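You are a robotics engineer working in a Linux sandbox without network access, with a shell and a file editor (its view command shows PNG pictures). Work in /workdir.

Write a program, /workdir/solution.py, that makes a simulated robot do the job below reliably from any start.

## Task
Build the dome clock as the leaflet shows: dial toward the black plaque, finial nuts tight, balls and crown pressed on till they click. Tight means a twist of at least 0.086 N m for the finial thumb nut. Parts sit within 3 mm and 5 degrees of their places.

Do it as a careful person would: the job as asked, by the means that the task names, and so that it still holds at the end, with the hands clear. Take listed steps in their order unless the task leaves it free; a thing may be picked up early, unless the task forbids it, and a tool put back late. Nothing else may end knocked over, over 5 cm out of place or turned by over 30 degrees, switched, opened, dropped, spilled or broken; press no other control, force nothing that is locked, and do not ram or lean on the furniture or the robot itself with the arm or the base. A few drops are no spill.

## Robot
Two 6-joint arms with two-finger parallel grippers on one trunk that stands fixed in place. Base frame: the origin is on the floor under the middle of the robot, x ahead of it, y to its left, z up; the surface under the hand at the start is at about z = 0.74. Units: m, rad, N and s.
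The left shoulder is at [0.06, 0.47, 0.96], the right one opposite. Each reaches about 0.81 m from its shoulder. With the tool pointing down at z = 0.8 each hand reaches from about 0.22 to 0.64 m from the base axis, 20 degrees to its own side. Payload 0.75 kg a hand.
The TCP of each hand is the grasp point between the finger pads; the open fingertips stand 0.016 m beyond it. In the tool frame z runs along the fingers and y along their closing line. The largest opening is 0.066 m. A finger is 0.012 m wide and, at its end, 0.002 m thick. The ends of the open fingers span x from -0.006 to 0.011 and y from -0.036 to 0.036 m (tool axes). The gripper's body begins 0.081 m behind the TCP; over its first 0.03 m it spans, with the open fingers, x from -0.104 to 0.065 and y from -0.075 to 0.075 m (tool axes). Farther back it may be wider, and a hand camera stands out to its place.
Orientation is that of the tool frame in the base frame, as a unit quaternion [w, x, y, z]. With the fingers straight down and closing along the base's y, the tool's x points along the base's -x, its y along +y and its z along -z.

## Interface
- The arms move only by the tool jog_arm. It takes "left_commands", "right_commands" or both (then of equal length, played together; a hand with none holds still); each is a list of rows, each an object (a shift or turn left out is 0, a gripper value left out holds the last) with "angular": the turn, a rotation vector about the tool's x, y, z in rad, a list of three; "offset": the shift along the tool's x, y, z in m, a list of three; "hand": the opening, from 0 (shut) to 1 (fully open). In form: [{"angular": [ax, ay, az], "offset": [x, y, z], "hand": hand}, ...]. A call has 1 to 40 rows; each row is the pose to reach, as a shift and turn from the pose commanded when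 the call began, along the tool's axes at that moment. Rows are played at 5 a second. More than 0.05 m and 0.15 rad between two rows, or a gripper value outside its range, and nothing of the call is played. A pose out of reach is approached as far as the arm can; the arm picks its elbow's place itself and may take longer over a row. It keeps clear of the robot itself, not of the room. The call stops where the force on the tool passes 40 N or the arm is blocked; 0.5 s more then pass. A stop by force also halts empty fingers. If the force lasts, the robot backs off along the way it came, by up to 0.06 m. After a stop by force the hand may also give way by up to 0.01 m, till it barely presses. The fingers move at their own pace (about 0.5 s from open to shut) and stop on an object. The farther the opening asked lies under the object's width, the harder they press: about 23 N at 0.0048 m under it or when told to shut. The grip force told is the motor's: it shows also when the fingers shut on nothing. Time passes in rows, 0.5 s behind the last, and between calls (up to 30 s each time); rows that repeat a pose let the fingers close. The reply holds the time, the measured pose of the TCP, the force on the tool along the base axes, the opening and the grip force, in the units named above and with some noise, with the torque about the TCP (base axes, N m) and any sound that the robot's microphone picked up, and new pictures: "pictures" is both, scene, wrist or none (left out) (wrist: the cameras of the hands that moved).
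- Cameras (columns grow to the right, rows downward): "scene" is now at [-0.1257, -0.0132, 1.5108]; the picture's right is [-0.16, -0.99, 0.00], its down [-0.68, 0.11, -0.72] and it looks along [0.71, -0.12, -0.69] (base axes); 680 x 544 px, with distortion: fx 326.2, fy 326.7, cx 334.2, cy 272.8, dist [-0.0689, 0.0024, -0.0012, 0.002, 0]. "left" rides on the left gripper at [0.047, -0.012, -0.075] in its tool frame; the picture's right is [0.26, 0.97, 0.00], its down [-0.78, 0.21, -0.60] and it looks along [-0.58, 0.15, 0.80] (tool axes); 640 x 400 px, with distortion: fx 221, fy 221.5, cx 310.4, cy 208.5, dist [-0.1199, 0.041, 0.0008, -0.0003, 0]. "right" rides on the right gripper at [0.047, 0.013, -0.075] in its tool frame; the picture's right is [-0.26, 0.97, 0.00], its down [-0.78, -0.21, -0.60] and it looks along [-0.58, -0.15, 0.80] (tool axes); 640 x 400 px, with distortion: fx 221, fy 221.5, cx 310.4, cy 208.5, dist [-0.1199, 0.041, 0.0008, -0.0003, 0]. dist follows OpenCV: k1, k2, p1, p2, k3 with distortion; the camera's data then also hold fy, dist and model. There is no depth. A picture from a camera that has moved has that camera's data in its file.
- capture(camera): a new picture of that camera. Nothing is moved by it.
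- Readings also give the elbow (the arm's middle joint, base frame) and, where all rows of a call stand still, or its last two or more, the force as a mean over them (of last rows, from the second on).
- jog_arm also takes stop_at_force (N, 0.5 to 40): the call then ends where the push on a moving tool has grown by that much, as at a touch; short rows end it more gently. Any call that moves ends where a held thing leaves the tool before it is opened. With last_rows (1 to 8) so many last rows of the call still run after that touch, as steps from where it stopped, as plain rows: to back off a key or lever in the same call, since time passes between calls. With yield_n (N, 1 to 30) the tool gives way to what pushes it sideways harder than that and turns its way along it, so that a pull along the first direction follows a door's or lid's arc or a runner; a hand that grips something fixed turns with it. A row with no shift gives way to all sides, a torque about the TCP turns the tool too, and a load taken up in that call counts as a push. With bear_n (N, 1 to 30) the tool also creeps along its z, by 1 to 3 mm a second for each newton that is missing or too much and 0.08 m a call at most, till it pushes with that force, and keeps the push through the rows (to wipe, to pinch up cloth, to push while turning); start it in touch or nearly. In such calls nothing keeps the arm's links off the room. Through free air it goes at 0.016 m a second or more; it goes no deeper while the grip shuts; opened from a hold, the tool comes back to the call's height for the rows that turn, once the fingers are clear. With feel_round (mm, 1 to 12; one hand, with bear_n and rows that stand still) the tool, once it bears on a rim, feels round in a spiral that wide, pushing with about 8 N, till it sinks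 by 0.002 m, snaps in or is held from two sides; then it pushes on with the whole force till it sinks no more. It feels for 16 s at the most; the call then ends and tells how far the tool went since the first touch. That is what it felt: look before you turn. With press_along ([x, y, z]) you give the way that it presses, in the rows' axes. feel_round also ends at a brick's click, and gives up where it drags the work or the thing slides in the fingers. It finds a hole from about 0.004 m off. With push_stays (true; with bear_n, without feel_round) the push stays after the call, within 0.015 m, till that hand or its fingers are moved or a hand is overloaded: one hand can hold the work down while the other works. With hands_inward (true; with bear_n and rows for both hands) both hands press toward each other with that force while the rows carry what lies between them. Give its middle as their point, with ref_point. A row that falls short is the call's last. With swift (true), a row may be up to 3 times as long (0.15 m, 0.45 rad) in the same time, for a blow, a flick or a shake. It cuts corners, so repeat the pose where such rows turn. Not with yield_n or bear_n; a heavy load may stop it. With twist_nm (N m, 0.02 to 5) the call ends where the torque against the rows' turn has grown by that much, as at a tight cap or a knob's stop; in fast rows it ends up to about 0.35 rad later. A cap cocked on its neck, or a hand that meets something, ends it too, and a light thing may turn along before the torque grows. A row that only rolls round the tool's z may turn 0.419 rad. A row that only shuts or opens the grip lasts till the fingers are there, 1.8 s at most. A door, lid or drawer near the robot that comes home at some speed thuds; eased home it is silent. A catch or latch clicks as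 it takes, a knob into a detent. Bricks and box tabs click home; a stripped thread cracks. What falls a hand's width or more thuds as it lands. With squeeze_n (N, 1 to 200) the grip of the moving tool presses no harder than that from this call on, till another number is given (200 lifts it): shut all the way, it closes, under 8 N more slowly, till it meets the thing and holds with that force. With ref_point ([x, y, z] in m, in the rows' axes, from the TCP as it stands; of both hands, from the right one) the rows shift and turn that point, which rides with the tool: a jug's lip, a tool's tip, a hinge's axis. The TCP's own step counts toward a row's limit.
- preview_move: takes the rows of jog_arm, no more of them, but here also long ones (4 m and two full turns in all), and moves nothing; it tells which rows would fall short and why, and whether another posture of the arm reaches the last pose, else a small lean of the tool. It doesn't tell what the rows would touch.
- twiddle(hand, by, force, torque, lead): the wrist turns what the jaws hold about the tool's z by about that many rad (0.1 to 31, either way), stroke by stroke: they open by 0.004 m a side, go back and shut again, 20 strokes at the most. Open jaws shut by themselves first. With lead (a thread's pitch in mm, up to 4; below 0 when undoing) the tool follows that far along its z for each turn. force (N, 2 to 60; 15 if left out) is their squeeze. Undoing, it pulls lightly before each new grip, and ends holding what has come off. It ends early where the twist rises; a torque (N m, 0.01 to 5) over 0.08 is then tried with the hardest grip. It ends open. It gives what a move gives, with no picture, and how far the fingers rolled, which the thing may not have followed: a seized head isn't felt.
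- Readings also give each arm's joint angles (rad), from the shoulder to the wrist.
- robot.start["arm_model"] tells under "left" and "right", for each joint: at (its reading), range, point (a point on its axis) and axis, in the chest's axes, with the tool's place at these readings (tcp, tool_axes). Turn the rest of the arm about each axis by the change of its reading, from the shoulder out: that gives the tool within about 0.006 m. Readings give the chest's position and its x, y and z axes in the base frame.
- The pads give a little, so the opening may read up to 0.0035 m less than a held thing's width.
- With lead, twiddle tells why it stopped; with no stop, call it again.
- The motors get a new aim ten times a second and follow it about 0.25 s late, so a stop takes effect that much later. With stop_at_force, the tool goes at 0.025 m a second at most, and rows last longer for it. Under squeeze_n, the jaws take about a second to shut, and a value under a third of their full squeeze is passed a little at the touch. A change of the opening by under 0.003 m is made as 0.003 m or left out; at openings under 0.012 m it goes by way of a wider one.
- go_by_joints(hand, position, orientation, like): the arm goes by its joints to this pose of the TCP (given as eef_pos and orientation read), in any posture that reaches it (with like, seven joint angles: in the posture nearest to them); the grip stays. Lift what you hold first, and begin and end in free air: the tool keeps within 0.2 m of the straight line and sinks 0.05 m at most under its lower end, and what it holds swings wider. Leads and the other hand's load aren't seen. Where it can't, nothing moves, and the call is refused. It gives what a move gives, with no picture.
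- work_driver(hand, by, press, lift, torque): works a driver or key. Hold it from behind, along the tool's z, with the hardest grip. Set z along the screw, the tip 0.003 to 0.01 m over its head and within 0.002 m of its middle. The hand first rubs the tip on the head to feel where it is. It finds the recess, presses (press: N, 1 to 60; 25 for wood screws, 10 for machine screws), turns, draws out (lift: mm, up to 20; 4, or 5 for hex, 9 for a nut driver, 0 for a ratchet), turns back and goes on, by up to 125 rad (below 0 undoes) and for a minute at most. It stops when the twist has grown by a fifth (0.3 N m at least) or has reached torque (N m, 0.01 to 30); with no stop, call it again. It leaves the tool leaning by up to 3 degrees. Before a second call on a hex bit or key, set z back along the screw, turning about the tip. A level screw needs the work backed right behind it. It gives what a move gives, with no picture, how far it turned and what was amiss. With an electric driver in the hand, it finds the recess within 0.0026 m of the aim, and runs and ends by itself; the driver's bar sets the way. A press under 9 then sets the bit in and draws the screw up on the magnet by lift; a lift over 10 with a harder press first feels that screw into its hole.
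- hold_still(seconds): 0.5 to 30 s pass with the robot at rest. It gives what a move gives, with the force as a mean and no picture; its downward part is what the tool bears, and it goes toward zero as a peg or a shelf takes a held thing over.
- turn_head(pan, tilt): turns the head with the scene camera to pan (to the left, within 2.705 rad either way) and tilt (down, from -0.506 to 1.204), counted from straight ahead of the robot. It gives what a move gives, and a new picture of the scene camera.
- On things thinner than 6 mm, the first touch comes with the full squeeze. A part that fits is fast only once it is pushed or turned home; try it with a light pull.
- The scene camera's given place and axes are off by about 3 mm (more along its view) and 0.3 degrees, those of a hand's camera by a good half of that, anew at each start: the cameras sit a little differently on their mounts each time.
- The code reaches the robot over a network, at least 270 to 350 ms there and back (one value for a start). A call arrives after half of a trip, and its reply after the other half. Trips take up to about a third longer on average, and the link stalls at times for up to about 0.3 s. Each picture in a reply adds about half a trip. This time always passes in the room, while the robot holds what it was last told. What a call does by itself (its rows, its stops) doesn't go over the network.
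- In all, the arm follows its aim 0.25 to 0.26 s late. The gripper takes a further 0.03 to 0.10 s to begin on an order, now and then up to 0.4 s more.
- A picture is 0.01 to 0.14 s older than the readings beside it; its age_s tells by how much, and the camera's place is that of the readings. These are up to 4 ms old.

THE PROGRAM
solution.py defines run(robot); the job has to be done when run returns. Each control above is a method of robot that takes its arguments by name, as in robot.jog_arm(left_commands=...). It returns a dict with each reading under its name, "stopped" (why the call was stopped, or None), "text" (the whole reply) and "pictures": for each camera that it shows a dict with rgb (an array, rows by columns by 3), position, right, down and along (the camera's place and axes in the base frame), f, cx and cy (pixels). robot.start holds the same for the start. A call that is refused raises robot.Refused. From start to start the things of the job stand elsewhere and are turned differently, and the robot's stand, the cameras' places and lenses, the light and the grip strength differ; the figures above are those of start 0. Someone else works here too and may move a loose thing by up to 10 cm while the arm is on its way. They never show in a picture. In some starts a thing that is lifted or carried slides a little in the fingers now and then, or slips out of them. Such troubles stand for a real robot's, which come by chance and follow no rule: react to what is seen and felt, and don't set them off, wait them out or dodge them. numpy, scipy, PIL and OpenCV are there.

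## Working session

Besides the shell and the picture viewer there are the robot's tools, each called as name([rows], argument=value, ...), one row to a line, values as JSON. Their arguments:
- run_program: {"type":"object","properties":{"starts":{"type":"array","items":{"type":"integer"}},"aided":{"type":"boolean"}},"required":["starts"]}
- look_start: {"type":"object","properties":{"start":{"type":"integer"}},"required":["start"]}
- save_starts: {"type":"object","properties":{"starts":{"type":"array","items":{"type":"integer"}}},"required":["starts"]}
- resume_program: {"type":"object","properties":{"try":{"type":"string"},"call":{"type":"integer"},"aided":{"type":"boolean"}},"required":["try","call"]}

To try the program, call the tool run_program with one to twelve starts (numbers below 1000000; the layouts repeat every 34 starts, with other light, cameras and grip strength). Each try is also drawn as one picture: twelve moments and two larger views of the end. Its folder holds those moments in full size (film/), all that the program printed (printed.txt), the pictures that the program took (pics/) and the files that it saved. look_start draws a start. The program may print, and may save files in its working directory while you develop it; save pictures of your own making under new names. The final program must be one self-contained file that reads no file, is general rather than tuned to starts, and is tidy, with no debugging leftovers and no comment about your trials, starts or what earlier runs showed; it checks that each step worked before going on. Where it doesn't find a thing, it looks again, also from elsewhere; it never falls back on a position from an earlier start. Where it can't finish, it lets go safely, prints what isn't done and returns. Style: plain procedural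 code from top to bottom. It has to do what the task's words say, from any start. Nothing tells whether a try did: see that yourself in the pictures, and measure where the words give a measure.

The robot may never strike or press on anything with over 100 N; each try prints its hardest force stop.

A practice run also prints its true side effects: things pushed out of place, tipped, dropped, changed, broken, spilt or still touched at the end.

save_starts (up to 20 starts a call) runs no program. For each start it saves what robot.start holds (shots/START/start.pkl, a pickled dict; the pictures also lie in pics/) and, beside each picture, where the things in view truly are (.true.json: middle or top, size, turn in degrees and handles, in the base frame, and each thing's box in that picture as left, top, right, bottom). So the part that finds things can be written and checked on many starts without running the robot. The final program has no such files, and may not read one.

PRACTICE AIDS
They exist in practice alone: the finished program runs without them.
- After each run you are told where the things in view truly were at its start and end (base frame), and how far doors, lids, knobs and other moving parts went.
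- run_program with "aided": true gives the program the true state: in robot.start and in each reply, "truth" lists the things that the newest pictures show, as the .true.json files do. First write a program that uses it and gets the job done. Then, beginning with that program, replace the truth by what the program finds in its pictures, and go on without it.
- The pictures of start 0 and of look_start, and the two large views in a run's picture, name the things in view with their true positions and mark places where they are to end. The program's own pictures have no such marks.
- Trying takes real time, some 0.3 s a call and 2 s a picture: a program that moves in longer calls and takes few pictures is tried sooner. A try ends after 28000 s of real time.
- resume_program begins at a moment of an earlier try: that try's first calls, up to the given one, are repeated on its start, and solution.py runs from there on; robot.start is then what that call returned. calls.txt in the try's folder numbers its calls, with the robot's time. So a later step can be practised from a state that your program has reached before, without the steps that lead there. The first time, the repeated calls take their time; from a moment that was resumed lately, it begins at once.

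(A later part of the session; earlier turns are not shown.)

run_program(starts=[424,425,426,427,428,429,430,431,432,433,434,435])

```text
start 424: the program ran to its end; ended at 2095 s after 1167 calls; force stops 0; side effects: none; picture: runs/047_start424/film.png
truly, at the start (base frame, m): clock base middle [0.42, -0.036, 0.796], turned 87.0 degrees; pendulum middle [0.238, 0.31, 0.772], turned -97.0 degrees; clock pillar middle [0.381, 0.326, 0.783], turned -93.0 degrees; clock pillar middle [0.378, 0.27, 0.783], turned -93.0 degrees; clock platform middle [0.437, 0.288, 0.766], turned -93.0 degrees; clock movement middle [0.308, -0.22, 0.776], turned -9.0 degrees; glass dome middle [0.34, -0.443, 0.851], turned -131.0 degrees; pendulum ball middle [0.272, 0.051, 0.749], turned 167.0 degrees; pendulum ball middle [0.601, 0.301, 0.749], turned -2.0 degrees; pendulum ball middle [0.463, 0.072, 0.749], turned -171.0 degrees; pendulum ball middle [0.43, 0.438, 0.749], turned -33.0 degrees; finial thumb nut middle [0.222, 0.212, 0.748], turned 21.0 degrees; finial thumb nut middle [0.58, -0.147, 0.748], turned -84.0 degrees; clock crown middle [0.31, -0.089, 0.748], turned -91.0 degrees; crown block middle [0.31, -0.29, 0.749], turned -90.0 degrees; clock parts board middle [0.376, 0.241, 0.751], turned -93.0 degrees
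truly, at the end (base frame, m): clock base middle [0.309, -0.001, 0.796], turned 68.0 degrees; pendulum middle [0.308, -0.001, 0.8], turned -22.0 degrees; clock pillar middle [0.29, -0.045, 0.803], turned -131.0 degrees; clock pillar middle [0.326, 0.046, 0.803], turned -131.0 degrees; clock platform middle [0.308, 0.0, 0.844], turned -113.0 degrees; clock movement middle [0.309, -0.001, 0.878], turned 67.0 degrees; glass dome middle [0.309, 0.001, 0.871], turned -64.0 degrees; pendulum ball middle [0.317, -0.024, 0.796], turned 7.0 degrees; pendulum ball middle [0.285, -0.01, 0.796], turned -125.0 degrees; pendulum ball middle [0.298, 0.022, 0.796], turned -146.0 degrees; pendulum ball middle [0.331, 0.009, 0.796], turned 171.0 degrees; finial thumb nut middle [0.326, 0.045, 0.856], turned 45.0 degrees; finial thumb nut middle [0.289, -0.046, 0.856], turned 129.0 degrees; clock crown middle [0.307, 0.0, 0.922], turned -105.0 degrees; crown block middle [0.31, -0.29, 0.749], turned -90.0 degrees
The clock is built.

start 425: the program ran to its end; ended at 2196 s after 1185 calls; force stops 0; side effects: none; picture: runs/047_start425/film.png
truly, at the start (base frame, m): clock base middle [0.547, -0.011, 0.796], turned 24.0 degrees; pendulum middle [0.371, 0.262, 0.772], turned 6.0 degrees; clock pillar middle [0.5, 0.35, 0.783], turned -90.0 degrees; clock pillar middle [0.5, 0.294, 0.783], turned -90.0 degrees; clock platform middle [0.558, 0.315, 0.766], turned -90.0 degrees; clock movement middle [0.528, -0.219, 0.776], turned 178.0 degrees; glass dome middle [0.465, -0.437, 0.851], turned 100.0 degrees; pendulum ball middle [0.712, 0.3, 0.749], turned 157.0 degrees; pendulum ball middle [0.658, 0.344, 0.749], turned 156.0 degrees; pendulum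 ball middle [0.317, 0.161, 0.749], turned 55.0 degrees; pendulum ball middle [0.345, -0.062, 0.749], turned -138.0 degrees; finial thumb nut middle [0.444, -0.138, 0.748], turned 177.0 degrees; finial thumb nut middle [0.39, 0.018, 0.748], turned -124.0 degrees; clock crown middle [0.377, -0.153, 0.748], turned 161.0 degrees; crown block middle [0.41, -0.29, 0.749], turned -90.0 degrees; clock parts board middle [0.5, 0.265, 0.751], turned -90.0 degrees
truly, at the end (base frame, m): clock base middle [0.375, 0.012, 0.796], turned 85.0 degrees; pendulum middle [0.374, 0.012, 0.8], turned -4.0 degrees; clock pillar middle [0.371, -0.036, 0.803], turned 160.0 degrees; clock pillar middle [0.379, 0.061, 0.803], turned -124.0 degrees; clock platform middle [0.374, 0.013, 0.844], turned -95.0 degrees; clock movement middle [0.377, 0.013, 0.878], turned 85.0 degrees; glass dome middle [0.375, 0.013, 0.871], turned 139.0 degrees; pendulum ball middle [0.393, 0.029, 0.796], turned 92.0 degrees; pendulum ball middle [0.355, -0.004, 0.796], turned 167.0 degrees; pendulum ball middle [0.357, 0.031, 0.796], turned -24.0 degrees; pendulum ball middle [0.39, -0.006, 0.796], turned 69.0 degrees; finial thumb nut middle [0.378, 0.061, 0.856], turned -124.0 degrees; finial thumb nut middle [0.37, -0.036, 0.856], turned -154.0 degrees; clock crown middle [0.375, 0.013, 0.922], turned -112.0 degrees; crown block middle [0.41, -0.29, 0.749], turned -90.0 degrees
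The clock is built.

start 426: the program ran to its end; ended at 5299 s after 2251 calls; force stops 0; side effects: clock crown on the floor; picture: runs/047_start426/film.png
truly, at the start (base frame, m): clock base middle [0.465, -0.077, 0.796], turned -162.0 degrees; pendulum middle [0.557, 0.23, 0.772], turned -126.0 degrees; clock pillar middle [0.403, 0.36, 0.783], turned -90.0 degrees; clock pillar middle [0.404, 0.304, 0.783], turned -90.0 degrees; clock platform middle [0.461, 0.326, 0.766], turned -90.0 degrees; clock movement middle [0.313, -0.365, 0.776], turned 149.0 degrees; glass dome middle [0.501, -0.303, 0.851], turned 124.0 degrees; pendulum ball middle [0.425, 0.447, 0.749], turned 54.0 degrees; pendulum ball middle [0.445, 0.058, 0.749], turned 163.0 degrees; pendulum ball middle [0.332, 0.103, 0.749], turned 83.0 degrees; pendulum ball middle [0.259, 0.11, 0.749], turned -46.0 degrees; finial thumb nut middle [0.302, 0.055, 0.748], turned 100.0 degrees; finial thumb nut middle [0.384, 0.079, 0.748], turned -169.0 degrees; clock parts board middle [0.404, 0.275, 0.751], turned -90.0 degrees; crown block middle [0.31, -0.29, 0.749], turned -90.0 degrees; leaflet middle [0.754, 0.141, 0.873], turned -99.0 degrees
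truly, at the end (base frame, m): clock base middle [0.295, -0.012, 0.796], turned -110.0 degrees; pendulum middle [0.296, -0.013, 0.8], turned 161.0 degrees; clock pillar middle [0.279, -0.058, 0.803], turned -155.0 degrees; clock pillar middle [0.312, 0.034, 0.803], turned -139.0 degrees; clock platform middle [0.295, -0.012, 0.844], turned -110.0 degrees; clock movement middle [0.294, -0.012, 0.878], turned -110.0 degrees; glass dome middle [0.501, -0.303, 0.851], turned 124.0 degrees; pendulum ball middle [0.318, -0.002, 0.796], turned -80.0 degrees; pendulum ball middle [0.273, -0.024, 0.796], turned 72.0 degrees; pendulum ball middle [0.285, 0.01, 0.796], turned -179.0 degrees; pendulum ball middle [0.307, -0.035, 0.796], turned -5.0 degrees; finial thumb nut middle [0.279, -0.058, 0.856], turned -86.0 degrees; finial thumb nut middle [0.312, 0.034, 0.856], turned 65.0 degrees; crown block middle [0.31, -0.29, 0.749], turned -90.0 degrees
At the crown: the crown is not where it was.
At the crown: the crown is not to be found.
At the crown: the crown is not to be found.
At the crown: the crown is not to be found.
At the crown: the crown is not to be found.
At the crown: the crown is not to be found.
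At the crown: the crown is not to be found.
At the crown: the crown is not to be found.
At the crown: the crown is not to be found.
At the crown: the crown is not to be found.
Not done: the crown, the dome, clearing the hands

start 427: the program ran to its end; ended at 3289 s after 1413 calls; force stops 0; side effects: none; picture: runs/047_start427/film.png
truly, at the start (base frame, m): clock base middle [0.414, 0.081, 0.796], turned 6.0 degrees; pendulum middle [0.255, 0.14, 0.772], turned 179.0 degrees; clock pillar middle [0.4, 0.4, 0.783], turned -90.0 degrees; clock pillar middle [0.4, 0.344, 0.783], turned -90.0 degrees; clock platform middle [0.458, 0.365, 0.766], turned -90.0 degrees; clock movement middle [0.383, -0.049, 0.776], turned -176.0 degrees; glass dome middle [0.516, -0.284, 0.851], turned -66.0 degrees; pendulum ball middle [0.591, 0.262, 0.749], turned -54.0 degrees; pendulum ball middle [0.4, 0.55, 0.749], turned 174.0 degrees; pendulum ball middle [0.268, 0.257, 0.749], turned 163.0 degrees; pendulum ball middle [0.349, -0.11, 0.749], turned -10.0 degrees; finial thumb nut middle [0.272, -0.047, 0.748], turned -42.0 degrees; finial thumb nut middle [0.234, -0.103, 0.748], turned 61.0 degrees; clock crown middle [0.511, -0.114, 0.748], turned -175.0 degrees; clock parts board middle [0.4, 0.315, 0.751], turned -90.0 degrees; crown block middle [0.31, -0.24, 0.749], turned -90.0 degrees
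truly, at the end (base frame, m): clock base middle [0.297, 0.063, 0.796], turned 8.0 degrees; pendulum middle [0.297, 0.063, 0.8], turned 100.0 degrees; clock pillar middle [0.345, 0.072, 0.803], turned -129.0 degrees; clock pillar middle [0.247, 0.057, 0.803], turned -79.0 degrees; clock platform middle [0.289, 0.08, 0.828], turned 29.0 degrees; clock movement middle [0.383, -0.049, 0.776], turned -176.0 degrees; glass dome middle [0.516, -0.284, 0.851], turned -66.0 degrees; pendulum ball middle [0.277, 0.078, 0.798], turned -71.0 degrees; pendulum ball middle [0.317, 0.049, 0.795], turned 168.0 degrees; pendulum ball middle [0.311, 0.084, 0.797], turned 69.0 degrees; pendulum ball middle [0.283, 0.043, 0.796], turned -53.0 degrees; finial thumb nut middle [0.272, -0.047, 0.748], turned -42.0 degrees; finial thumb nut middle [0.234, -0.103, 0.748], turned 61.0 degrees; clock crown middle [0.523, -0.053, 0.749], turned 15.0 degrees; clock parts board middle [0.4, 0.315, 0.751], turned -90.0 degrees; crown block middle [0.31, -0.24, 0.749], turned -90.0 degrees
At the platform: the platform doesn't show on the base as it should.
At the platform: the platform doesn't show on the base as it should.
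At the platform: the platform doesn't show on the base as it should.
At the platform: the platform doesn't show on the base as it should.
At the platform: the platform is not to be found.
At the platform: the platform is not to be found.
At the platform: the platform is not to be found.
At the platform: the platform is not to be found.
At the platform: the platform is not to be found.
At the platform: the platform is not to be found.
Not done: the platform, the nuts, the movement, the crown, the dome, clearing the hands

start 428: the program ran to its end; ended at 2305 s after 1215 calls; force stops 0; side effects: none; picture: runs/047_start428/film.png
truly, at the start (base frame, m): clock base middle [0.528, 0.095, 0.796], turned 77.0 degrees; pendulum middle [0.338, 0.123, 0.772], turned 88.0 degrees; clock pillar middle [0.432, 0.519, 0.783], turned -102.0 degrees; clock pillar middle [0.421, 0.464, 0.783], turned -102.0 degrees; clock platform middle [0.482, 0.473, 0.766], turned -102.0 degrees; clock movement middle [0.362, -0.063, 0.776], turned -96.0 degrees; glass dome middle [0.436, -0.343, 0.851], turned 114.0 degrees; pendulum ball middle [0.576, 0.369, 0.749], turned -145.0 degrees; pendulum ball middle [0.252, 0.353, 0.749], turned -121.0 degrees; pendulum ball middle [0.278, 0.425, 0.749], turned 29.0 degrees; pendulum ball middle [0.398, 0.213, 0.749], turned 3.0 degrees; finial thumb nut middle [0.435, -0.158, 0.748], turned -52.0 degrees; finial thumb nut middle [0.246, 0.119, 0.748], turned 141.0 degrees; clock crown middle [0.313, 0.188, 0.748], turned -32.0 degrees; crown block middle [0.31, -0.14, 0.749], turned -90.0 degrees; clock parts board middle [0.415, 0.436, 0.751], turned -102.0 degrees
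truly, at the end (base frame, m): clock base middle [0.306, 0.014, 0.796], turned 61.0 degrees; pendulum middle [0.305, 0.014, 0.8], turned 61.0 degrees; clock pillar middle [0.282, -0.029, 0.803], turned -160.0 degrees; clock pillar middle [0.329, 0.057, 0.803], turned -145.0 degrees; clock platform middle [0.305, 0.015, 0.844], turned 61.0 degrees; clock movement middle [0.306, 0.013, 0.878], turned 62.0 degrees; glass dome middle [0.306, 0.015, 0.871], turned 146.0 degrees; pendulum ball middle [0.329, 0.021, 0.796], turned -126.0 degrees; pendulum ball middle [0.312, -0.01, 0.796], turned -31.0 degrees; pendulum ball middle [0.281, 0.007, 0.796], turned 145.0 degrees; pendulum ball middle [0.298, 0.038, 0.796], turned 48.0 degrees; finial thumb nut middle [0.282, -0.029, 0.856], turned -100.0 degrees; finial thumb nut middle [0.329, 0.057, 0.856], turned 8.0 degrees; clock crown middle [0.305, 0.014, 0.922], turned 130.0 degrees; clock parts board middle [0.414, 0.436, 0.751], turned -102.0 degrees
At placing the base: the robot's body is in the way of the left arm.
The clock is built.

start 429: the program ran to its end; ended at 2342 s after 1278 calls; force stops 0; side effects: none; picture: runs/047_start429/film.png
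truly, at the start (base frame, m): clock base middle [0.497, 0.124, 0.796], turned 170.0 degrees; pendulum middle [0.456, 0.641, 0.772], turned -165.0 degrees; clock pillar middle [0.4, 0.5, 0.783], turned -90.0 degrees; clock pillar middle [0.4, 0.444, 0.783], turned -90.0 degrees; clock platform middle [0.458, 0.465, 0.766], turned -90.0 degrees; clock movement middle [0.32, 0.197, 0.776], turned -164.0 degrees; glass dome middle [0.317, -0.292, 0.851], turned 94.0 degrees; pendulum ball middle [0.585, 0.365, 0.749], turned -168.0 degrees; pendulum ball middle [0.338, 0.406, 0.757], turned 22.0 degrees; pendulum ball middle [0.301, 0.138, 0.749], turned -27.0 degrees; pendulum ball middle [0.417, 0.262, 0.749], turned 150.0 degrees; finial thumb nut middle [0.5, -0.003, 0.748], turned 71.0 degrees; finial thumb nut middle [0.254, 0.111, 0.748], turned 10.0 degrees; clock crown middle [0.371, -0.139, 0.748], turned 18.0 degrees; crown block middle [0.31, -0.14, 0.749], turned -90.0 degrees; clock parts board middle [0.4, 0.415, 0.751], turned -90.0 degrees
truly, at the end (base frame, m): clock base middle [0.302, -0.004, 0.796], turned 117.0 degrees; pendulum middle [0.301, -0.004, 0.8], turned 117.0 degrees; clock pillar middle [0.323, -0.048, 0.803], turned -138.0 degrees; clock pillar middle [0.279, 0.041, 0.803], turned -93.0 degrees; clock platform middle [0.301, -0.004, 0.844], turned -63.0 degrees; clock movement middle [0.303, -0.002, 0.878], turned 117.0 degrees; glass dome middle [0.302, -0.003, 0.871], turned 121.0 degrees; pendulum ball middle [0.277, 0.004, 0.796], turned -130.0 degrees; pendulum ball middle [0.325, -0.011, 0.796], turned 160.0 degrees; pendulum ball middle [0.309, 0.02, 0.796], turned 42.0 degrees; pendulum ball middle [0.293, -0.028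, 0.796], turned -78.0 degrees; finial thumb nut middle [0.279, 0.04, 0.856], turned -24.0 degrees; finial thumb nut middle [0.323, -0.048, 0.856], turned -63.0 degrees; clock crown middle [0.301, -0.003, 0.922], turned -148.0 degrees; clock parts board middle [0.4, 0.415, 0.751], turned -90.0 degrees
The clock is built.

start 430: the program ran to its end; ended at 3927 s after 1596 calls; force stops 0; side effects: none; picture: runs/047_start430/film.png
truly, at the start (base frame, m): clock base middle [0.525, 0.079, 0.796], turned 91.0 degrees; pendulum middle [0.51, 0.515, 0.772], turned -116.0 degrees; clock pillar middle [0.462, 0.379, 0.783], turned -86.0 degrees; clock pillar middle [0.466, 0.323, 0.783], turned -86.0 degrees; clock platform middle [0.522, 0.348, 0.766], turned -86.0 degrees; clock movement middle [0.299, -0.097, 0.776], turned -72.0 degrees; glass dome middle [0.525, -0.299, 0.851], turned -119.0 degrees; pendulum ball middle [0.277, 0.262, 0.749], turned 18.0 degrees; pendulum ball middle [0.307, 0.127, 0.749], turned -35.0 degrees; pendulum ball middle [0.23, 0.12, 0.749], turned -25.0 degrees; pendulum ball middle [0.379, -0.11, 0.749], turned 75.0 degrees; finial thumb nut middle [0.553, -0.161, 0.748], turned 5.0 degrees; finial thumb nut middle [0.344, -0.026, 0.748], turned -12.0 degrees; clock crown middle [0.448, -0.044, 0.748], turned 111.0 degrees; crown block middle [0.31, -0.24, 0.749], turned -90.0 degrees; clock parts board middle [0.468, 0.294, 0.751], turned -86.0 degrees
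truly, at the end (base frame, m): clock base middle [0.299, -0.001, 0.796], turned 91.0 degrees; pendulum middle [0.298, 0.0, 0.8], turned -179.0 degrees; clock pillar middle [0.299, -0.049, 0.803], turned -98.0 degrees; clock pillar middle [0.297, 0.048, 0.803], turned -116.0 degrees; clock platform middle [0.298, 0.0, 0.844], turned -89.0 degrees; clock movement middle [0.41, -0.192, 0.776], turned 0.0 degrees; glass dome middle [0.525, -0.299, 0.851], turned -119.0 degrees; pendulum ball middle [0.316, -0.018, 0.796], turned -89.0 degrees; pendulum ball middle [0.315, 0.018, 0.796], turned -4.0 degrees; pendulum ball middle [0.28, 0.017, 0.796], turned -133.0 degrees; pendulum ball middle [0.281, -0.019, 0.796], turned 48.0 degrees; finial thumb nut middle [0.553, -0.161, 0.748], turned 5.0 degrees; finial thumb nut middle [0.279, -0.147, 0.748], turned 145.0 degrees; clock crown middle [0.35, 0.158, 0.748], turned 141.0 degrees; crown block middle [0.31, -0.24, 0.749], turned -90.0 degrees
At the balls: the ball is not where it was.
At the pillars: the pillar slipped from the fingers.
At the platform: the platform is not where it was.
At the platform: the platform slipped from the fingers.
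At the platform: the platform slipped from the fingers.
At the platform: the platform is not to be found.
At the platform: the platform is not to be found.
At the platform: the platform is not to be found.
At the platform: the platform is not to be found.
At the platform: the platform is not to be found.
At the platform: the platform is not to be found.
At the platform: the platform is not to be found.
Not done: the platform, the nuts, the movement, the crown, the dome, clearing the hands

start 431: the program ran to its end; ended at 2329 s after 1205 calls; force stops 0; side effects: none; picture: runs/047_start431/film.png
truly, at the start (base frame, m): clock base middle [0.487, -0.009, 0.796], turned 167.0 degrees; pendulum middle [0.456, 0.186, 0.772], turned 38.0 degrees; clock pillar middle [0.443, 0.438, 0.783], turned -90.0 degrees; clock pillar middle [0.443, 0.382, 0.783], turned -90.0 degrees; clock platform middle [0.501, 0.403, 0.766], turned -90.0 degrees; clock movement middle [0.308, 0.179, 0.776], turned -118.0 degrees; glass dome middle [0.525, -0.282, 0.851], turned 106.0 degrees; pendulum ball middle [0.592, 0.322, 0.749], turned 92.0 degrees; pendulum ball middle [0.412, 0.114, 0.749], turned 64.0 degrees; pendulum ball middle [0.569, 0.404, 0.749], turned -142.0 degrees; pendulum ball middle [0.393, 0.194, 0.749], turned -158.0 degrees; finial thumb nut middle [0.533, -0.148, 0.748], turned 123.0 degrees; finial thumb nut middle [0.341, 0.099, 0.748], turned -159.0 degrees; clock crown middle [0.29, -0.218, 0.748], turned -58.0 degrees; crown block middle [0.36, -0.24, 0.749], turned -90.0 degrees; clock parts board middle [0.443, 0.353, 0.751], turned -90.0 degrees
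truly, at the end (base frame, m): clock base middle [0.322, -0.01, 0.796], turned 88.0 degrees; pendulum middle [0.321, -0.01, 0.8], turned -3.0 degrees; clock pillar middle [0.32, -0.058, 0.803], turned -166.0 degrees; clock pillar middle [0.322, 0.039, 0.803], turned -121.0 degrees; clock platform middle [0.321, -0.009, 0.844], turned -93.0 degrees; clock movement middle [0.323, -0.01, 0.878], turned 87.0 degrees; glass dome middle [0.321, -0.008, 0.871], turned 149.0 degrees; pendulum ball middle [0.302, -0.027, 0.796], turned 94.0 degrees; pendulum ball middle [0.304, 0.009, 0.796], turned 158.0 degrees; finial thumb nut middle [0.323, 0.039, 0.856], turned -93.0 degrees; finial thumb nut middle [0.319, -0.059, 0.856], turned 72.0 degrees; clock crown middle [0.321, -0.01, 0.922], turned -179.0 degrees; crown block middle [0.36, -0.24, 0.749], turned -90.0 degrees
The clock is built.

start 432: the program ran to its end; ended at 2503 s after 1397 calls; force stops 0; side effects: none; picture: runs/047_start432/film.png
truly, at the start (base frame, m): clock base middle [0.591, 0.093, 0.796], turned -52.0 degrees; pendulum middle [0.391, 0.567, 0.772], turned -160.0 degrees; clock pillar middle [0.5, 0.45, 0.783], turned -90.0 degrees; clock pillar middle [0.5, 0.394, 0.783], turned -90.0 degrees; clock platform middle [0.558, 0.415, 0.766], turned -90.0 degrees; clock movement middle [0.362, 0.076, 0.776], turned 77.0 degrees; glass dome middle [0.633, -0.314, 0.851], turned 34.0 degrees; pendulum ball middle [0.623, 0.332, 0.749], turned 3.0 degrees; pendulum ball middle [0.343, 0.383, 0.749], turned -148.0 degrees; pendulum ball middle [0.35, 0.332, 0.749], turned -8.0 degrees; pendulum ball middle [0.424, 0.052, 0.749], turned -174.0 degrees; finial thumb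 nut middle [0.396, -0.264, 0.748], turned -31.0 degrees; finial thumb nut middle [0.473, -0.102, 0.748], turned 66.0 degrees; clock crown middle [0.63, -0.07, 0.748], turned -140.0 degrees; crown block middle [0.41, -0.19, 0.749], turned -90.0 degrees; clock parts board middle [0.5, 0.365, 0.751], turned -90.0 degrees
truly, at the end (base frame, m): clock base middle [0.384, -0.022, 0.796], turned -104.0 degrees; pendulum middle [0.384, -0.023, 0.8], turned 166.0 degrees; clock pillar middle [0.373, -0.069, 0.803], turned 105.0 degrees; clock pillar middle [0.397, 0.025, 0.803], turned -164.0 degrees; clock platform middle [0.385, -0.022, 0.844], turned -105.0 degrees; clock movement middle [0.383, -0.021, 0.878], turned -107.0 degrees; glass dome middle [0.385, -0.021, 0.871], turned 79.0 degrees; pendulum ball middle [0.397, -0.044, 0.796], turned -56.0 degrees; pendulum ball middle [0.371, -0.001, 0.796], turned 113.0 degrees; pendulum ball middle [0.406, -0.01, 0.796], turned 96.0 degrees; pendulum ball middle [0.363, -0.036, 0.796], turned -77.0 degrees; finial thumb nut middle [0.397, 0.025, 0.856], turned -157.0 degrees; finial thumb nut middle [0.373, -0.07, 0.856], turned -105.0 degrees; clock crown middle [0.385, -0.021, 0.922], turned 179.0 degrees
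At placing the base: the movement is not where it was.
The clock is built.

start 433: the program ran to its end; ended at 2371 s after 1324 calls; force stops 0; side effects: none; picture: runs/047_start433/film.png
truly, at the start (base frame, m): clock base middle [0.491, -0.057, 0.796], turned -153.0 degrees; pendulum middle [0.277, 0.326, 0.772], turned -94.0 degrees; clock pillar middle [0.44, 0.328, 0.783], turned -62.0 degrees; clock pillar middle [0.466, 0.279, 0.783], turned -62.0 degrees; clock platform middle [0.507, 0.325, 0.766], turned -62.0 degrees; clock movement middle [0.325, -0.186, 0.776], turned 44.0 degrees; glass dome middle [0.555, -0.46, 0.851], turned 149.0 degrees; pendulum ball middle [0.351, -0.011, 0.749], turned 78.0 degrees; pendulum ball middle [0.546, 0.099, 0.75], turned 0.0 degrees; pendulum ball middle [0.316, 0.215, 0.749], turned -165.0 degrees; pendulum ball middle [0.354, 0.074, 0.749], turned -54.0 degrees; finial thumb nut middle [0.281, 0.033, 0.748], turned 113.0 degrees; finial thumb nut middle [0.645, -0.24, 0.748], turned 44.0 degrees; clock crown middle [0.276, -0.396, 0.748], turned -72.0 degrees; crown block middle [0.31, -0.34, 0.749], turned -90.0 degrees; clock parts board middle [0.479, 0.253, 0.751], turned -62.0 degrees
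truly, at the end (base frame, m): clock base middle [0.304, 0.037, 0.796], turned -121.0 degrees; pendulum middle [0.305, 0.036, 0.8], turned 149.0 degrees; clock pillar middle [0.28, -0.006, 0.803], turned -91.0 degrees; clock pillar middle [0.33, 0.078, 0.803], turned -79.0 degrees; clock platform middle [0.304, 0.037, 0.844], turned -120.0 degrees; clock movement middle [0.303, 0.037, 0.878], turned -121.0 degrees; glass dome middle [0.305, 0.038, 0.871], turned -151.0 degrees; pendulum ball middle [0.311, 0.012, 0.796], turned 165.0 degrees; pendulum ball middle [0.298, 0.061, 0.796], turned 55.0 degrees; pendulum ball middle [0.329, 0.043, 0.796], turned -152.0 degrees; pendulum ball middle [0.28, 0.03, 0.796], turned 34.0 degrees; finial thumb nut middle [0.279, -0.006, 0.856], turned -75.0 degrees; finial thumb nut middle [0.33, 0.078, 0.856], turned -175.0 degrees; clock crown middle [0.305, 0.036, 0.922], turned -78.0 degrees; crown block middle [0.31, -0.34, 0.749], turned -90.0 degrees
At the balls: the ball is not where it was.
The clock is built.

start 434: the program ran to its end; ended at 2170 s after 1169 calls; force stops 0; side effects: none; picture: runs/047_start434/film.png
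truly, at the start (base frame, m): clock base middle [0.572, 0.181, 0.796], turned -16.0 degrees; pendulum middle [0.367, 0.211, 0.772], turned -113.0 degrees; clock pillar middle [0.45, 0.5, 0.783], turned -90.0 degrees; clock pillar middle [0.45, 0.444, 0.783], turned -90.0 degrees; clock platform middle [0.508, 0.465, 0.766], turned -90.0 degrees; clock movement middle [0.335, 0.012, 0.776], turned 158.0 degrees; glass dome middle [0.628, -0.136, 0.851], turned -161.0 degrees; pendulum ball middle [0.316, 0.504, 0.749], turned -31.0 degrees; pendulum ball middle [0.663, 0.328, 0.749], turned 180.0 degrees; pendulum ball middle [0.306, 0.29, 0.749], turned -5.0 degrees; pendulum ball middle [0.576, 0.401, 0.749], turned 161.0 degrees; finial thumb nut middle [0.297, 0.195, 0.748], turned -7.0 degrees; finial thumb nut middle [0.389, -0.264, 0.748], turned -84.0 degrees; clock crown middle [0.309, 0.112, 0.748], turned -132.0 degrees; crown block middle [0.36, -0.14, 0.749], turned -90.0 degrees; clock parts board middle [0.45, 0.415, 0.751], turned -90.0 degrees
truly, at the end (base frame, m): clock base middle [0.325, -0.002, 0.796], turned -94.0 degrees; pendulum middle [0.326, -0.003, 0.8], turned 176.0 degrees; clock pillar middle [0.321, -0.051, 0.803], turned -172.0 degrees; clock pillar middle [0.33, 0.047, 0.803], turned -155.0 degrees; clock platform middle [0.326, -0.002, 0.844], turned 85.0 degrees; clock movement middle [0.324, -0.001, 0.878], turned -95.0 degrees; glass dome middle [0.326, -0.002, 0.871], turned -121.0 degrees; pendulum ball middle [0.345, 0.014, 0.796], turned -51.0 degrees; pendulum ball middle [0.342, -0.022, 0.796], turned 131.0 degrees; pendulum ball middle [0.309, 0.016, 0.796], turned -128.0 degrees; pendulum ball middle [0.307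, -0.019, 0.796], turned 130.0 degrees; finial thumb nut middle [0.322, -0.051, 0.856], turned 53.0 degrees; finial thumb nut middle [0.33, 0.046, 0.856], turned -132.0 degrees; clock crown middle [0.326, -0.002, 0.922], turned 140.0 degrees; clock parts board middle [0.45, 0.415, 0.751], turned -90.0 degrees
The clock is built.

start 435: the program ran to its end; ended at 2193 s after 1205 calls; force stops 0; side effects: none; picture: runs/047_start435/film.png
truly, at the start (base frame, m): clock base middle [0.348, 0.027, 0.796], turned -18.0 degrees; pendulum middle [0.263, 0.277, 0.772], turned -4.0 degrees; clock pillar middle [0.4, 0.35, 0.783], turned -90.0 degrees; clock pillar middle [0.4, 0.294, 0.783], turned -90.0 degrees; clock platform middle [0.458, 0.315, 0.766], turned -90.0 degrees; clock movement middle [0.51, -0.098, 0.776], turned 176.0 degrees; glass dome middle [0.512, -0.336, 0.851], turned -164.0 degrees; pendulum ball middle [0.533, 0.319, 0.749], turned 66.0 degrees; pendulum ball middle [0.613, 0.105, 0.749], turned -21.0 degrees; pendulum ball middle [0.254, 0.429, 0.749], turned 73.0 degrees; pendulum ball middle [0.569, 0.149, 0.749], turned -72.0 degrees; finial thumb nut middle [0.218, 0.063, 0.748], turned 2.0 degrees; finial thumb nut middle [0.297, -0.401, 0.748], turned -69.0 degrees; clock crown middle [0.486, -0.045, 0.748], turned -166.0 degrees; clock parts board middle [0.4, 0.265, 0.751], turned -90.0 degrees; crown block middle [0.31, -0.29, 0.749], turned -90.0 degrees
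truly, at the end (base frame, m): clock base middle [0.31, -0.033, 0.796], turned -22.0 degrees; pendulum middle [0.31, -0.033, 0.8], turned 68.0 degrees; clock pillar middle [0.355, -0.05, 0.803], turned -142.0 degrees; clock pillar middle [0.264, -0.014, 0.803], turned -129.0 degrees; clock platform middle [0.31, -0.032, 0.844], turned -22.0 degrees; clock movement middle [0.31, -0.033, 0.878], turned -22.0 degrees; glass dome middle [0.311, -0.032, 0.871], turned -127.0 degrees; pendulum ball middle [0.333, -0.023, 0.796], turned -51.0 degrees; pendulum ball middle [0.32, -0.056, 0.796], turned -32.0 degrees; pendulum ball middle [0.287, -0.043, 0.796], turned -113.0 degrees; pendulum ball middle [0.3, -0.01, 0.796], turned -133.0 degrees; finial thumb nut middle [0.356, -0.05, 0.856], turned 163.0 degrees; finial thumb nut middle [0.265, -0.014, 0.856], turned -88.0 degrees; clock crown middle [0.311, -0.031, 0.922], turned -135.0 degrees; crown block middle [0.31, -0.29, 0.749], turned -90.0 degrees
The clock is built.
```

```bash
cd /workdir; cat dev/pp.py; ls runs/047_start426 | head; ls runs/047_start426/pics | wc -l; head -5 runs/047_start426/calls.txt; grep -n -i 'left the tool\|thud\|sound' runs/047_start426/calls.txt | cut -c1-200 | head -20
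```

```text
"""pp.py run from to [cols] : contact sheet of a plain run's pictures"""
import sys,glob,json,cv2,numpy as np,os
d=glob.glob(f'/workdir/runs/{sys.argv[1]}*')[0]; 
fs=sorted(glob.glob(d+'/pics/*.png'),key=lambda f:int(os.path.basename(f).split('_')[0]))
num=lambda f:int(os.path.basename(f).split('_')[0])
if ',' in sys.argv[2]: fs=[f for f in fs if num(f) in map(int,sys.argv[2].strip(',').split(','))]
else: fs=[f for f in fs if int(sys.argv[2])<=num(f)<=int(sys.argv[3])]
cols=int(sys.argv[4]) if len(sys.argv)>4 else 4; w=1400//cols; h=w*5//8
T=[]
for f in fs:
    im=cv2.imread(f)
    if 'scene' in f: im=im[120:345,160:520]
    im=cv2.resize(im,(w,h),interpolation=cv2.INTER_AREA); cv2.putText(im,os.path.basename(f)[:-4],(3,14),0,.5,(0,255,255),1); T.append(im)
while len(T)%cols: T.append(T[0]*0)
cv2.imwrite('/workdir/tmp/v.png',np.vstack([np.hstack(T[i:i+cols]) for i in range(0,len(T),cols)])); print(len(fs))
calls.txt
film
film.png
pics
printed.txt
solution.py
1196
1 1.1 s jog_arm
2 2.4 s jog_arm
3 4.7 s go_by_joints
4 6.9 s go_by_joints
5 8.3 s turn_head
```

View /workdir/runs/047_start426/film.png

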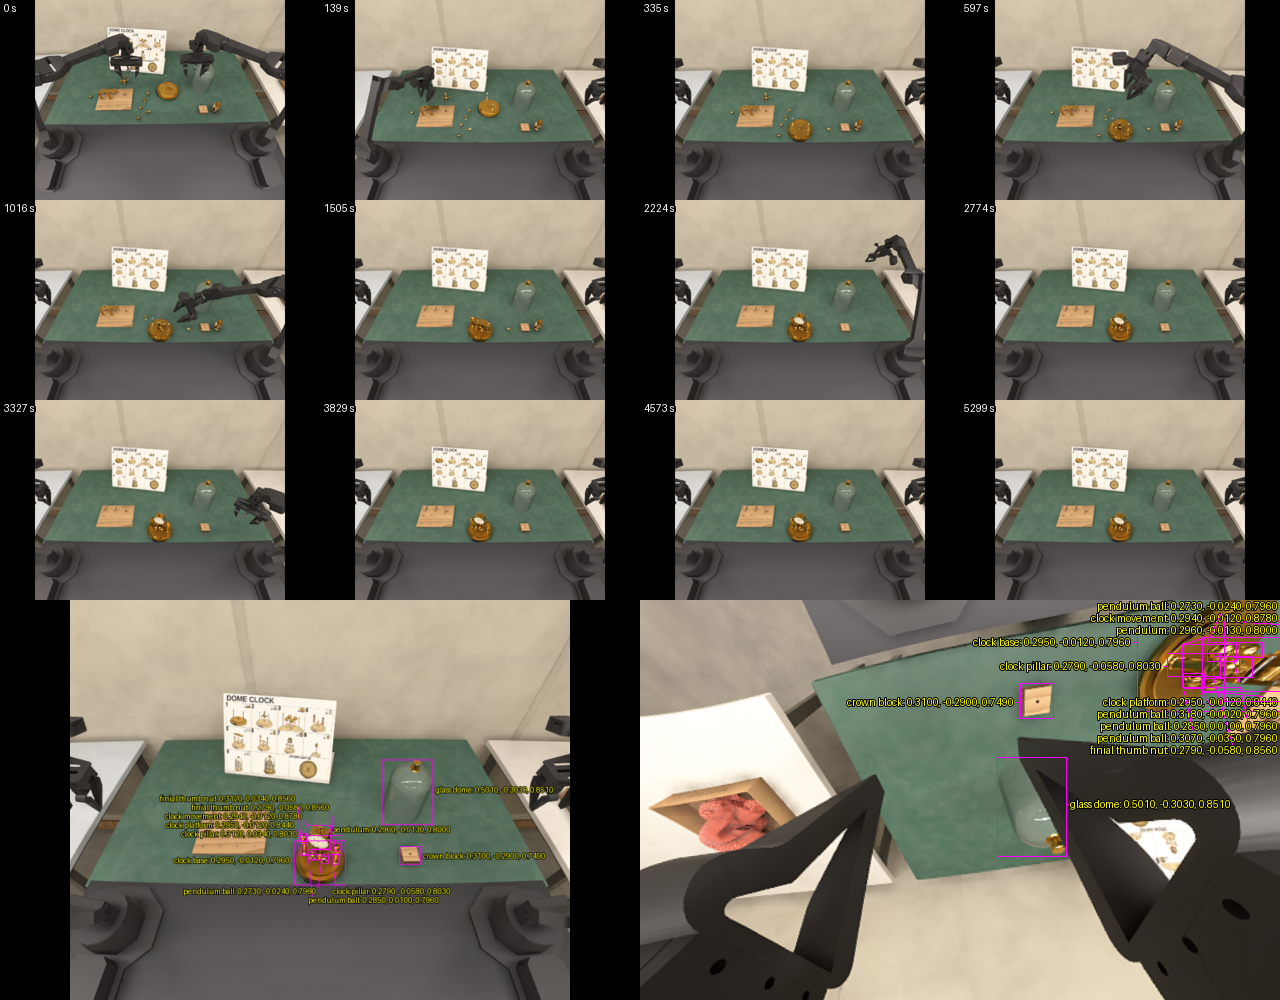

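```bash
cd /workdir; awk '$2>1850 && $2<2200' runs/047_start426/calls.txt | awk '{printf "%s:%s:%s ",$1,int($2),substr($4,1,4)}' | fold -w 200; echo; ls runs/047_start426/pics | grep png | awk -F_ '$1>1000 && $1<1300' | tr '\n' ' '; ls runs/047_start426/pics | sort -n | tail -3
```

```text
952:1850:jog_ 953:1851:jog_ 954:1855:jog_ 955:1856:jog_ 956:1857:jog_ 957:1859:jog_ 958:1861:jog_ 959:1862:jog_ 960:1864:jog_ 961:1865:jog_ 962:1869:jog_ 963:1870:jog_ 964:1871:jog_ 965:1873:jog_ 966:
1875:jog_ 967:1876:jog_ 968:1878:jog_ 969:1880:jog_ 970:1883:jog_ 971:1885:jog_ 972:1886:jog_ 973:1888:jog_ 974:1889:jog_ 975:1891:jog_ 976:1893:jog_ 977:1894:jog_ 978:1897:jog_ 979:1899:jog_ 980:1900
:jog_ 981:1901:jog_ 982:1903:jog_ 983:1904:jog_ 984:1906:jog_ 985:1908:jog_ 986:1909:jog_ 987:1911:jog_ 988:1914:jog_ 989:1915:jog_ 990:1917:jog_ 991:1918:jog_ 992:1919:jog_ 993:1921:jog_ 994:1923:jog
_ 995:1924:jog_ 996:1926:jog_ 997:1927:jog_ 998:1929:jog_ 999:1931:jog_ 1000:1932:jog_ 1001:1933:jog_ 1002:1934:jog_ 1003:1935:jog_ 1004:1937:jog_ 1005:1938:jog_ 1006:1940:jog_ 1007:1942:jog_ 1008:194
3:go_b 1009:1944:jog_ 1010:1947:go_b 1011:1948:jog_ 1012:1951:go_b 1013:1954:go_b 1014:1955:jog_ 1015:1957:go_b 1016:1959:go_b 1017:1960:go_b 1018:1961:jog_ 1019:1966:go_b 1020:1967:go_b 1021:1968:jog
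_ 1022:1972:go_b 1023:1975:go_b 1024:1976:jog_ 1025:1980:go_b 1026:1982:go_b 1027:1984:go_b 1028:1985:jog_ 1029:1987:go_b 1030:1989:go_b 1031:1990:go_b 1032:1991:jog_ 1033:1994:go_b 1034:1997:go_b 103
5:1999:go_b 1036:2000:jog_ 1037:2002:go_b 1038:2003:jog_ 1039:2007:go_b 1040:2010:go_b 1041:2011:jog_ 1042:2016:go_b 1043:2018:go_b 1044:2019:jog_ 1045:2023:go_b 1046:2024:jog_ 1047:2026:jog_ 1048:202
8:jog_ 1049:2029:jog_ 1050:2031:jog_ 1051:2033:jog_ 1052:2034:jog_ 1053:2035:jog_ 1054:2037:jog_ 1055:2038:jog_ 1056:2041:jog_ 1057:2042:jog_ 1058:2044:go_b 1059:2045:jog_ 1060:2047:jog_ 1061:2049:jog
_ 1062:2051:jog_ 1063:2052:jog_ 1064:2054:jog_ 1065:2055:jog_ 1066:2057:jog_ 1067:2058:jog_ 1068:2059:jog_ 1069:2061:jog_ 1070:2062:jog_ 1071:2064:jog_ 1072:2066:jog_ 1073:2067:jog_ 1074:2069:jog_ 107
5:2071:jog_ 1076:2072:go_b 1077:2073:jog_ 1078:2077:go_b 1079:2079:go_b 1080:2080:jog_ 1081:2085:go_b 1082:2086:jog_ 1083:2090:go_b 1084:2091:go_b 1085:2092:jog_ 1086:2095:jog_ 1087:2096:go_b 1088:209
7:jog_ 1089:2099:jog_ 1090:2101:go_b 1091:2102:turn 1092:2105:jog_ 1093:2108:go_b 1094:2109:jog_ 1095:2111:go_b 1096:2112:go_b 1097:2114:go_b 1098:2115:jog_ 1099:2117:go_b 1100:2119:go_b 1101:2121:go_
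b 1102:2123:go_b 1103:2124:jog_ 1104:2127:go_b 1105:2128:jog_ 1106:2133:go_b 1107:2136:go_b 1108:2137:jog_ 1109:2140:go_b 1110:2143:go_b 1111:2144:jog_ 1112:2149:go_b 1113:2151:go_b 1114:2152:jog_ 111
5:2156:go_b 1116:2157:jog_ 1117:2162:go_b 1118:2163:jog_ 1119:2170:go_b 1120:2173:go_b 1121:2174:jog_ 1122:2178:go_b 1123:2179:jog_ 1124:2181:go_b 1125:2182:jog_ 1126:2184:go_b 1127:2185:jog_ 1128:218
8:go_b 1129:2190:go_b 1130:2191:go_b 1131:2192:jog_ 1132:2196:go_b 1133:2198:go_b 
1073_right.png 1076_right.png 1079_left.png 1083_left.png 1086_left.png 1089_right.png 1093_right.png 1097_right.png 1101_right.png 1103_right.png 1106_left.png 1109_right.png 1111_right.png 1114_right.png 1122_right.png 1124_right.png 1126_right.png 1129_right.png 1143_right.png 1146_left.png 1148_left.png 1151_left.png 1157_scene.png 1160_left.png 1164_left.png 1169_right.png 1171_right.png 1174_left.png 1177_right.png 1180_left.png 1182_left.png 1184_left.png 1187_right.png 1189_right.png 1191_right.png 1193_right.png 1197_right.png 1200_left.png 1203_right.png 1205_right.png 1210_right.png 1213_left.png 1215_left.png 1217_left.png 1219_left.png 1222_right.png 1224_right.png 1226_right.png 1228_right.png 1230_right.png 1232_right.png 1235_left.png 1237_left.png 1240_right.png 1244_right.png 1249_left.png 1251_left.png 1256_left.png 1261_right.png 1263_right.png 1266_left.png 1269_right.png 1274_left.png 1279_right.png 1283_right.png 1289_scene.png 1291_left.png 1295_left.png 2315_right.png
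2319_right.json
2319_right.png
```

```bash
cd /workdir; python dev/pp.py 047_start426 1060 1165 5; cat runs/047_start426/pics/1157_scene.json | head -30
```

```text
25
{"position": [-0.1289, 0.0001, 1.5038], "right": [0.0013, -1.0, 0.0], "down": [-0.7521, -0.001, -0.659], "along": [0.659, 0.0008, -0.7521], "f": 380.9, "cx": 334.2, "cy": 272.8, "fy": 381.5, "dist": [-0.0689, 0.0024, -0.0012, 0.002, 0], "model": "radial", "age_s": 0.049}
```

View /workdir/tmp/v.png

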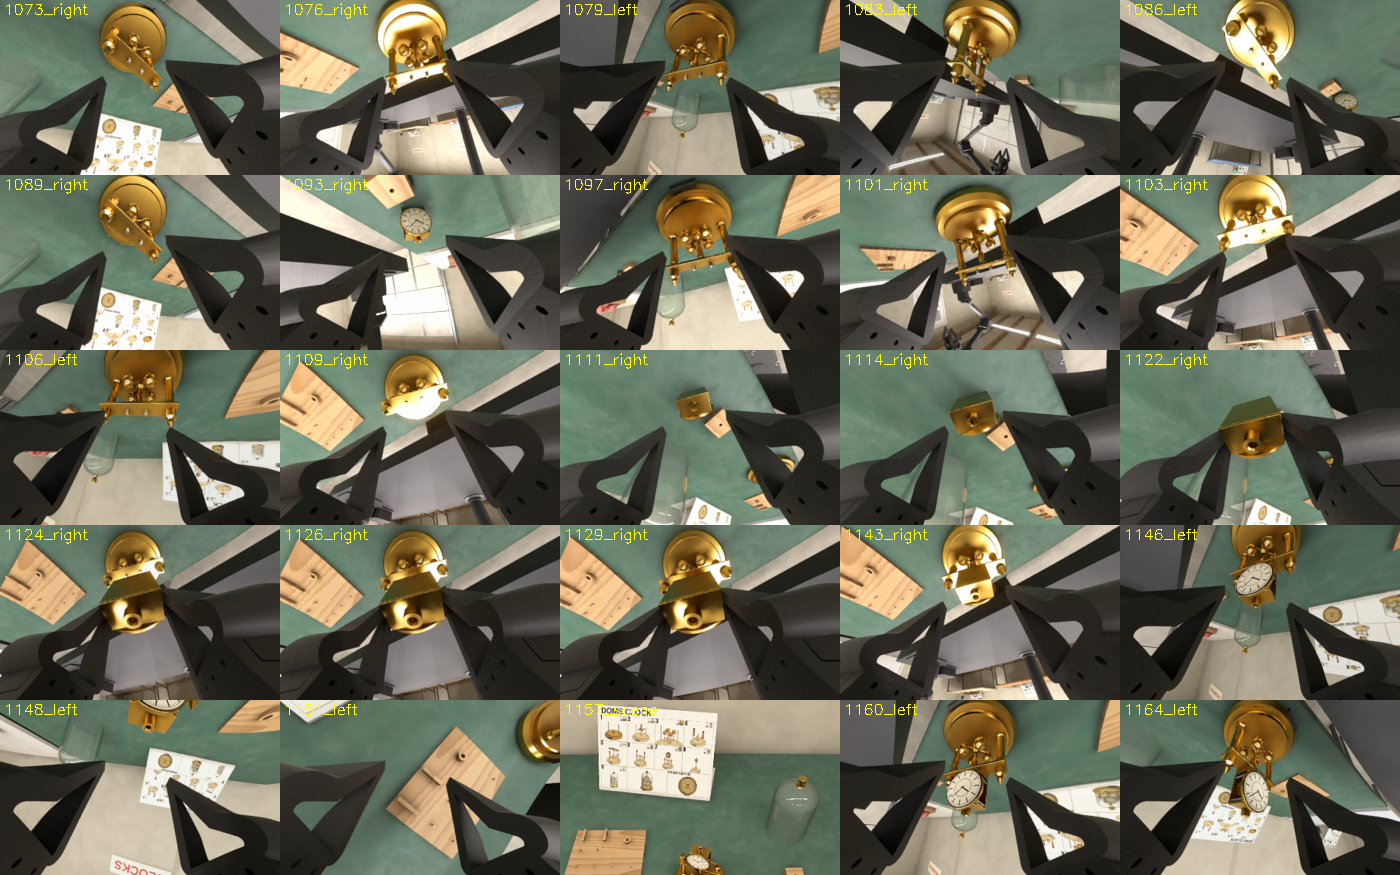

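```bash
cd /workdir; ls runs/047_start426/pics | grep scene.png | sort -n | tr '\n' ' '; python - <<'E'
import cv2,glob,os,numpy as np
fs=sorted(glob.glob('/workdir/runs/047_start426/pics/*scene.png'),key=lambda f:int(os.path.basename(f).split('_')[0]))[:12]
T=[]
for f in fs:
    im=cv2.imread(f)[230:430,60:620]; cv2.putText(im,os.path.basename(f)[:-4],(3,14),0,.5,(0,255,255),1); T.append(im)
while len(T)%3: T.append(T[0]*0)
cv2.imwrite('/workdir/tmp/v.png',np.vstack([np.hstack(T[i:i+3]) for i in range(0,len(T),3)]))
E
```

```text
000_scene.png 006_scene.png 105_scene.png 140_scene.png 173_scene.png 604_scene.png 1157_scene.png 1289_scene.png 1419_scene.png 1552_scene.png 1681_scene.png 1811_scene.png 1943_scene.png 2071_scene.png 2199_scene.png 
```

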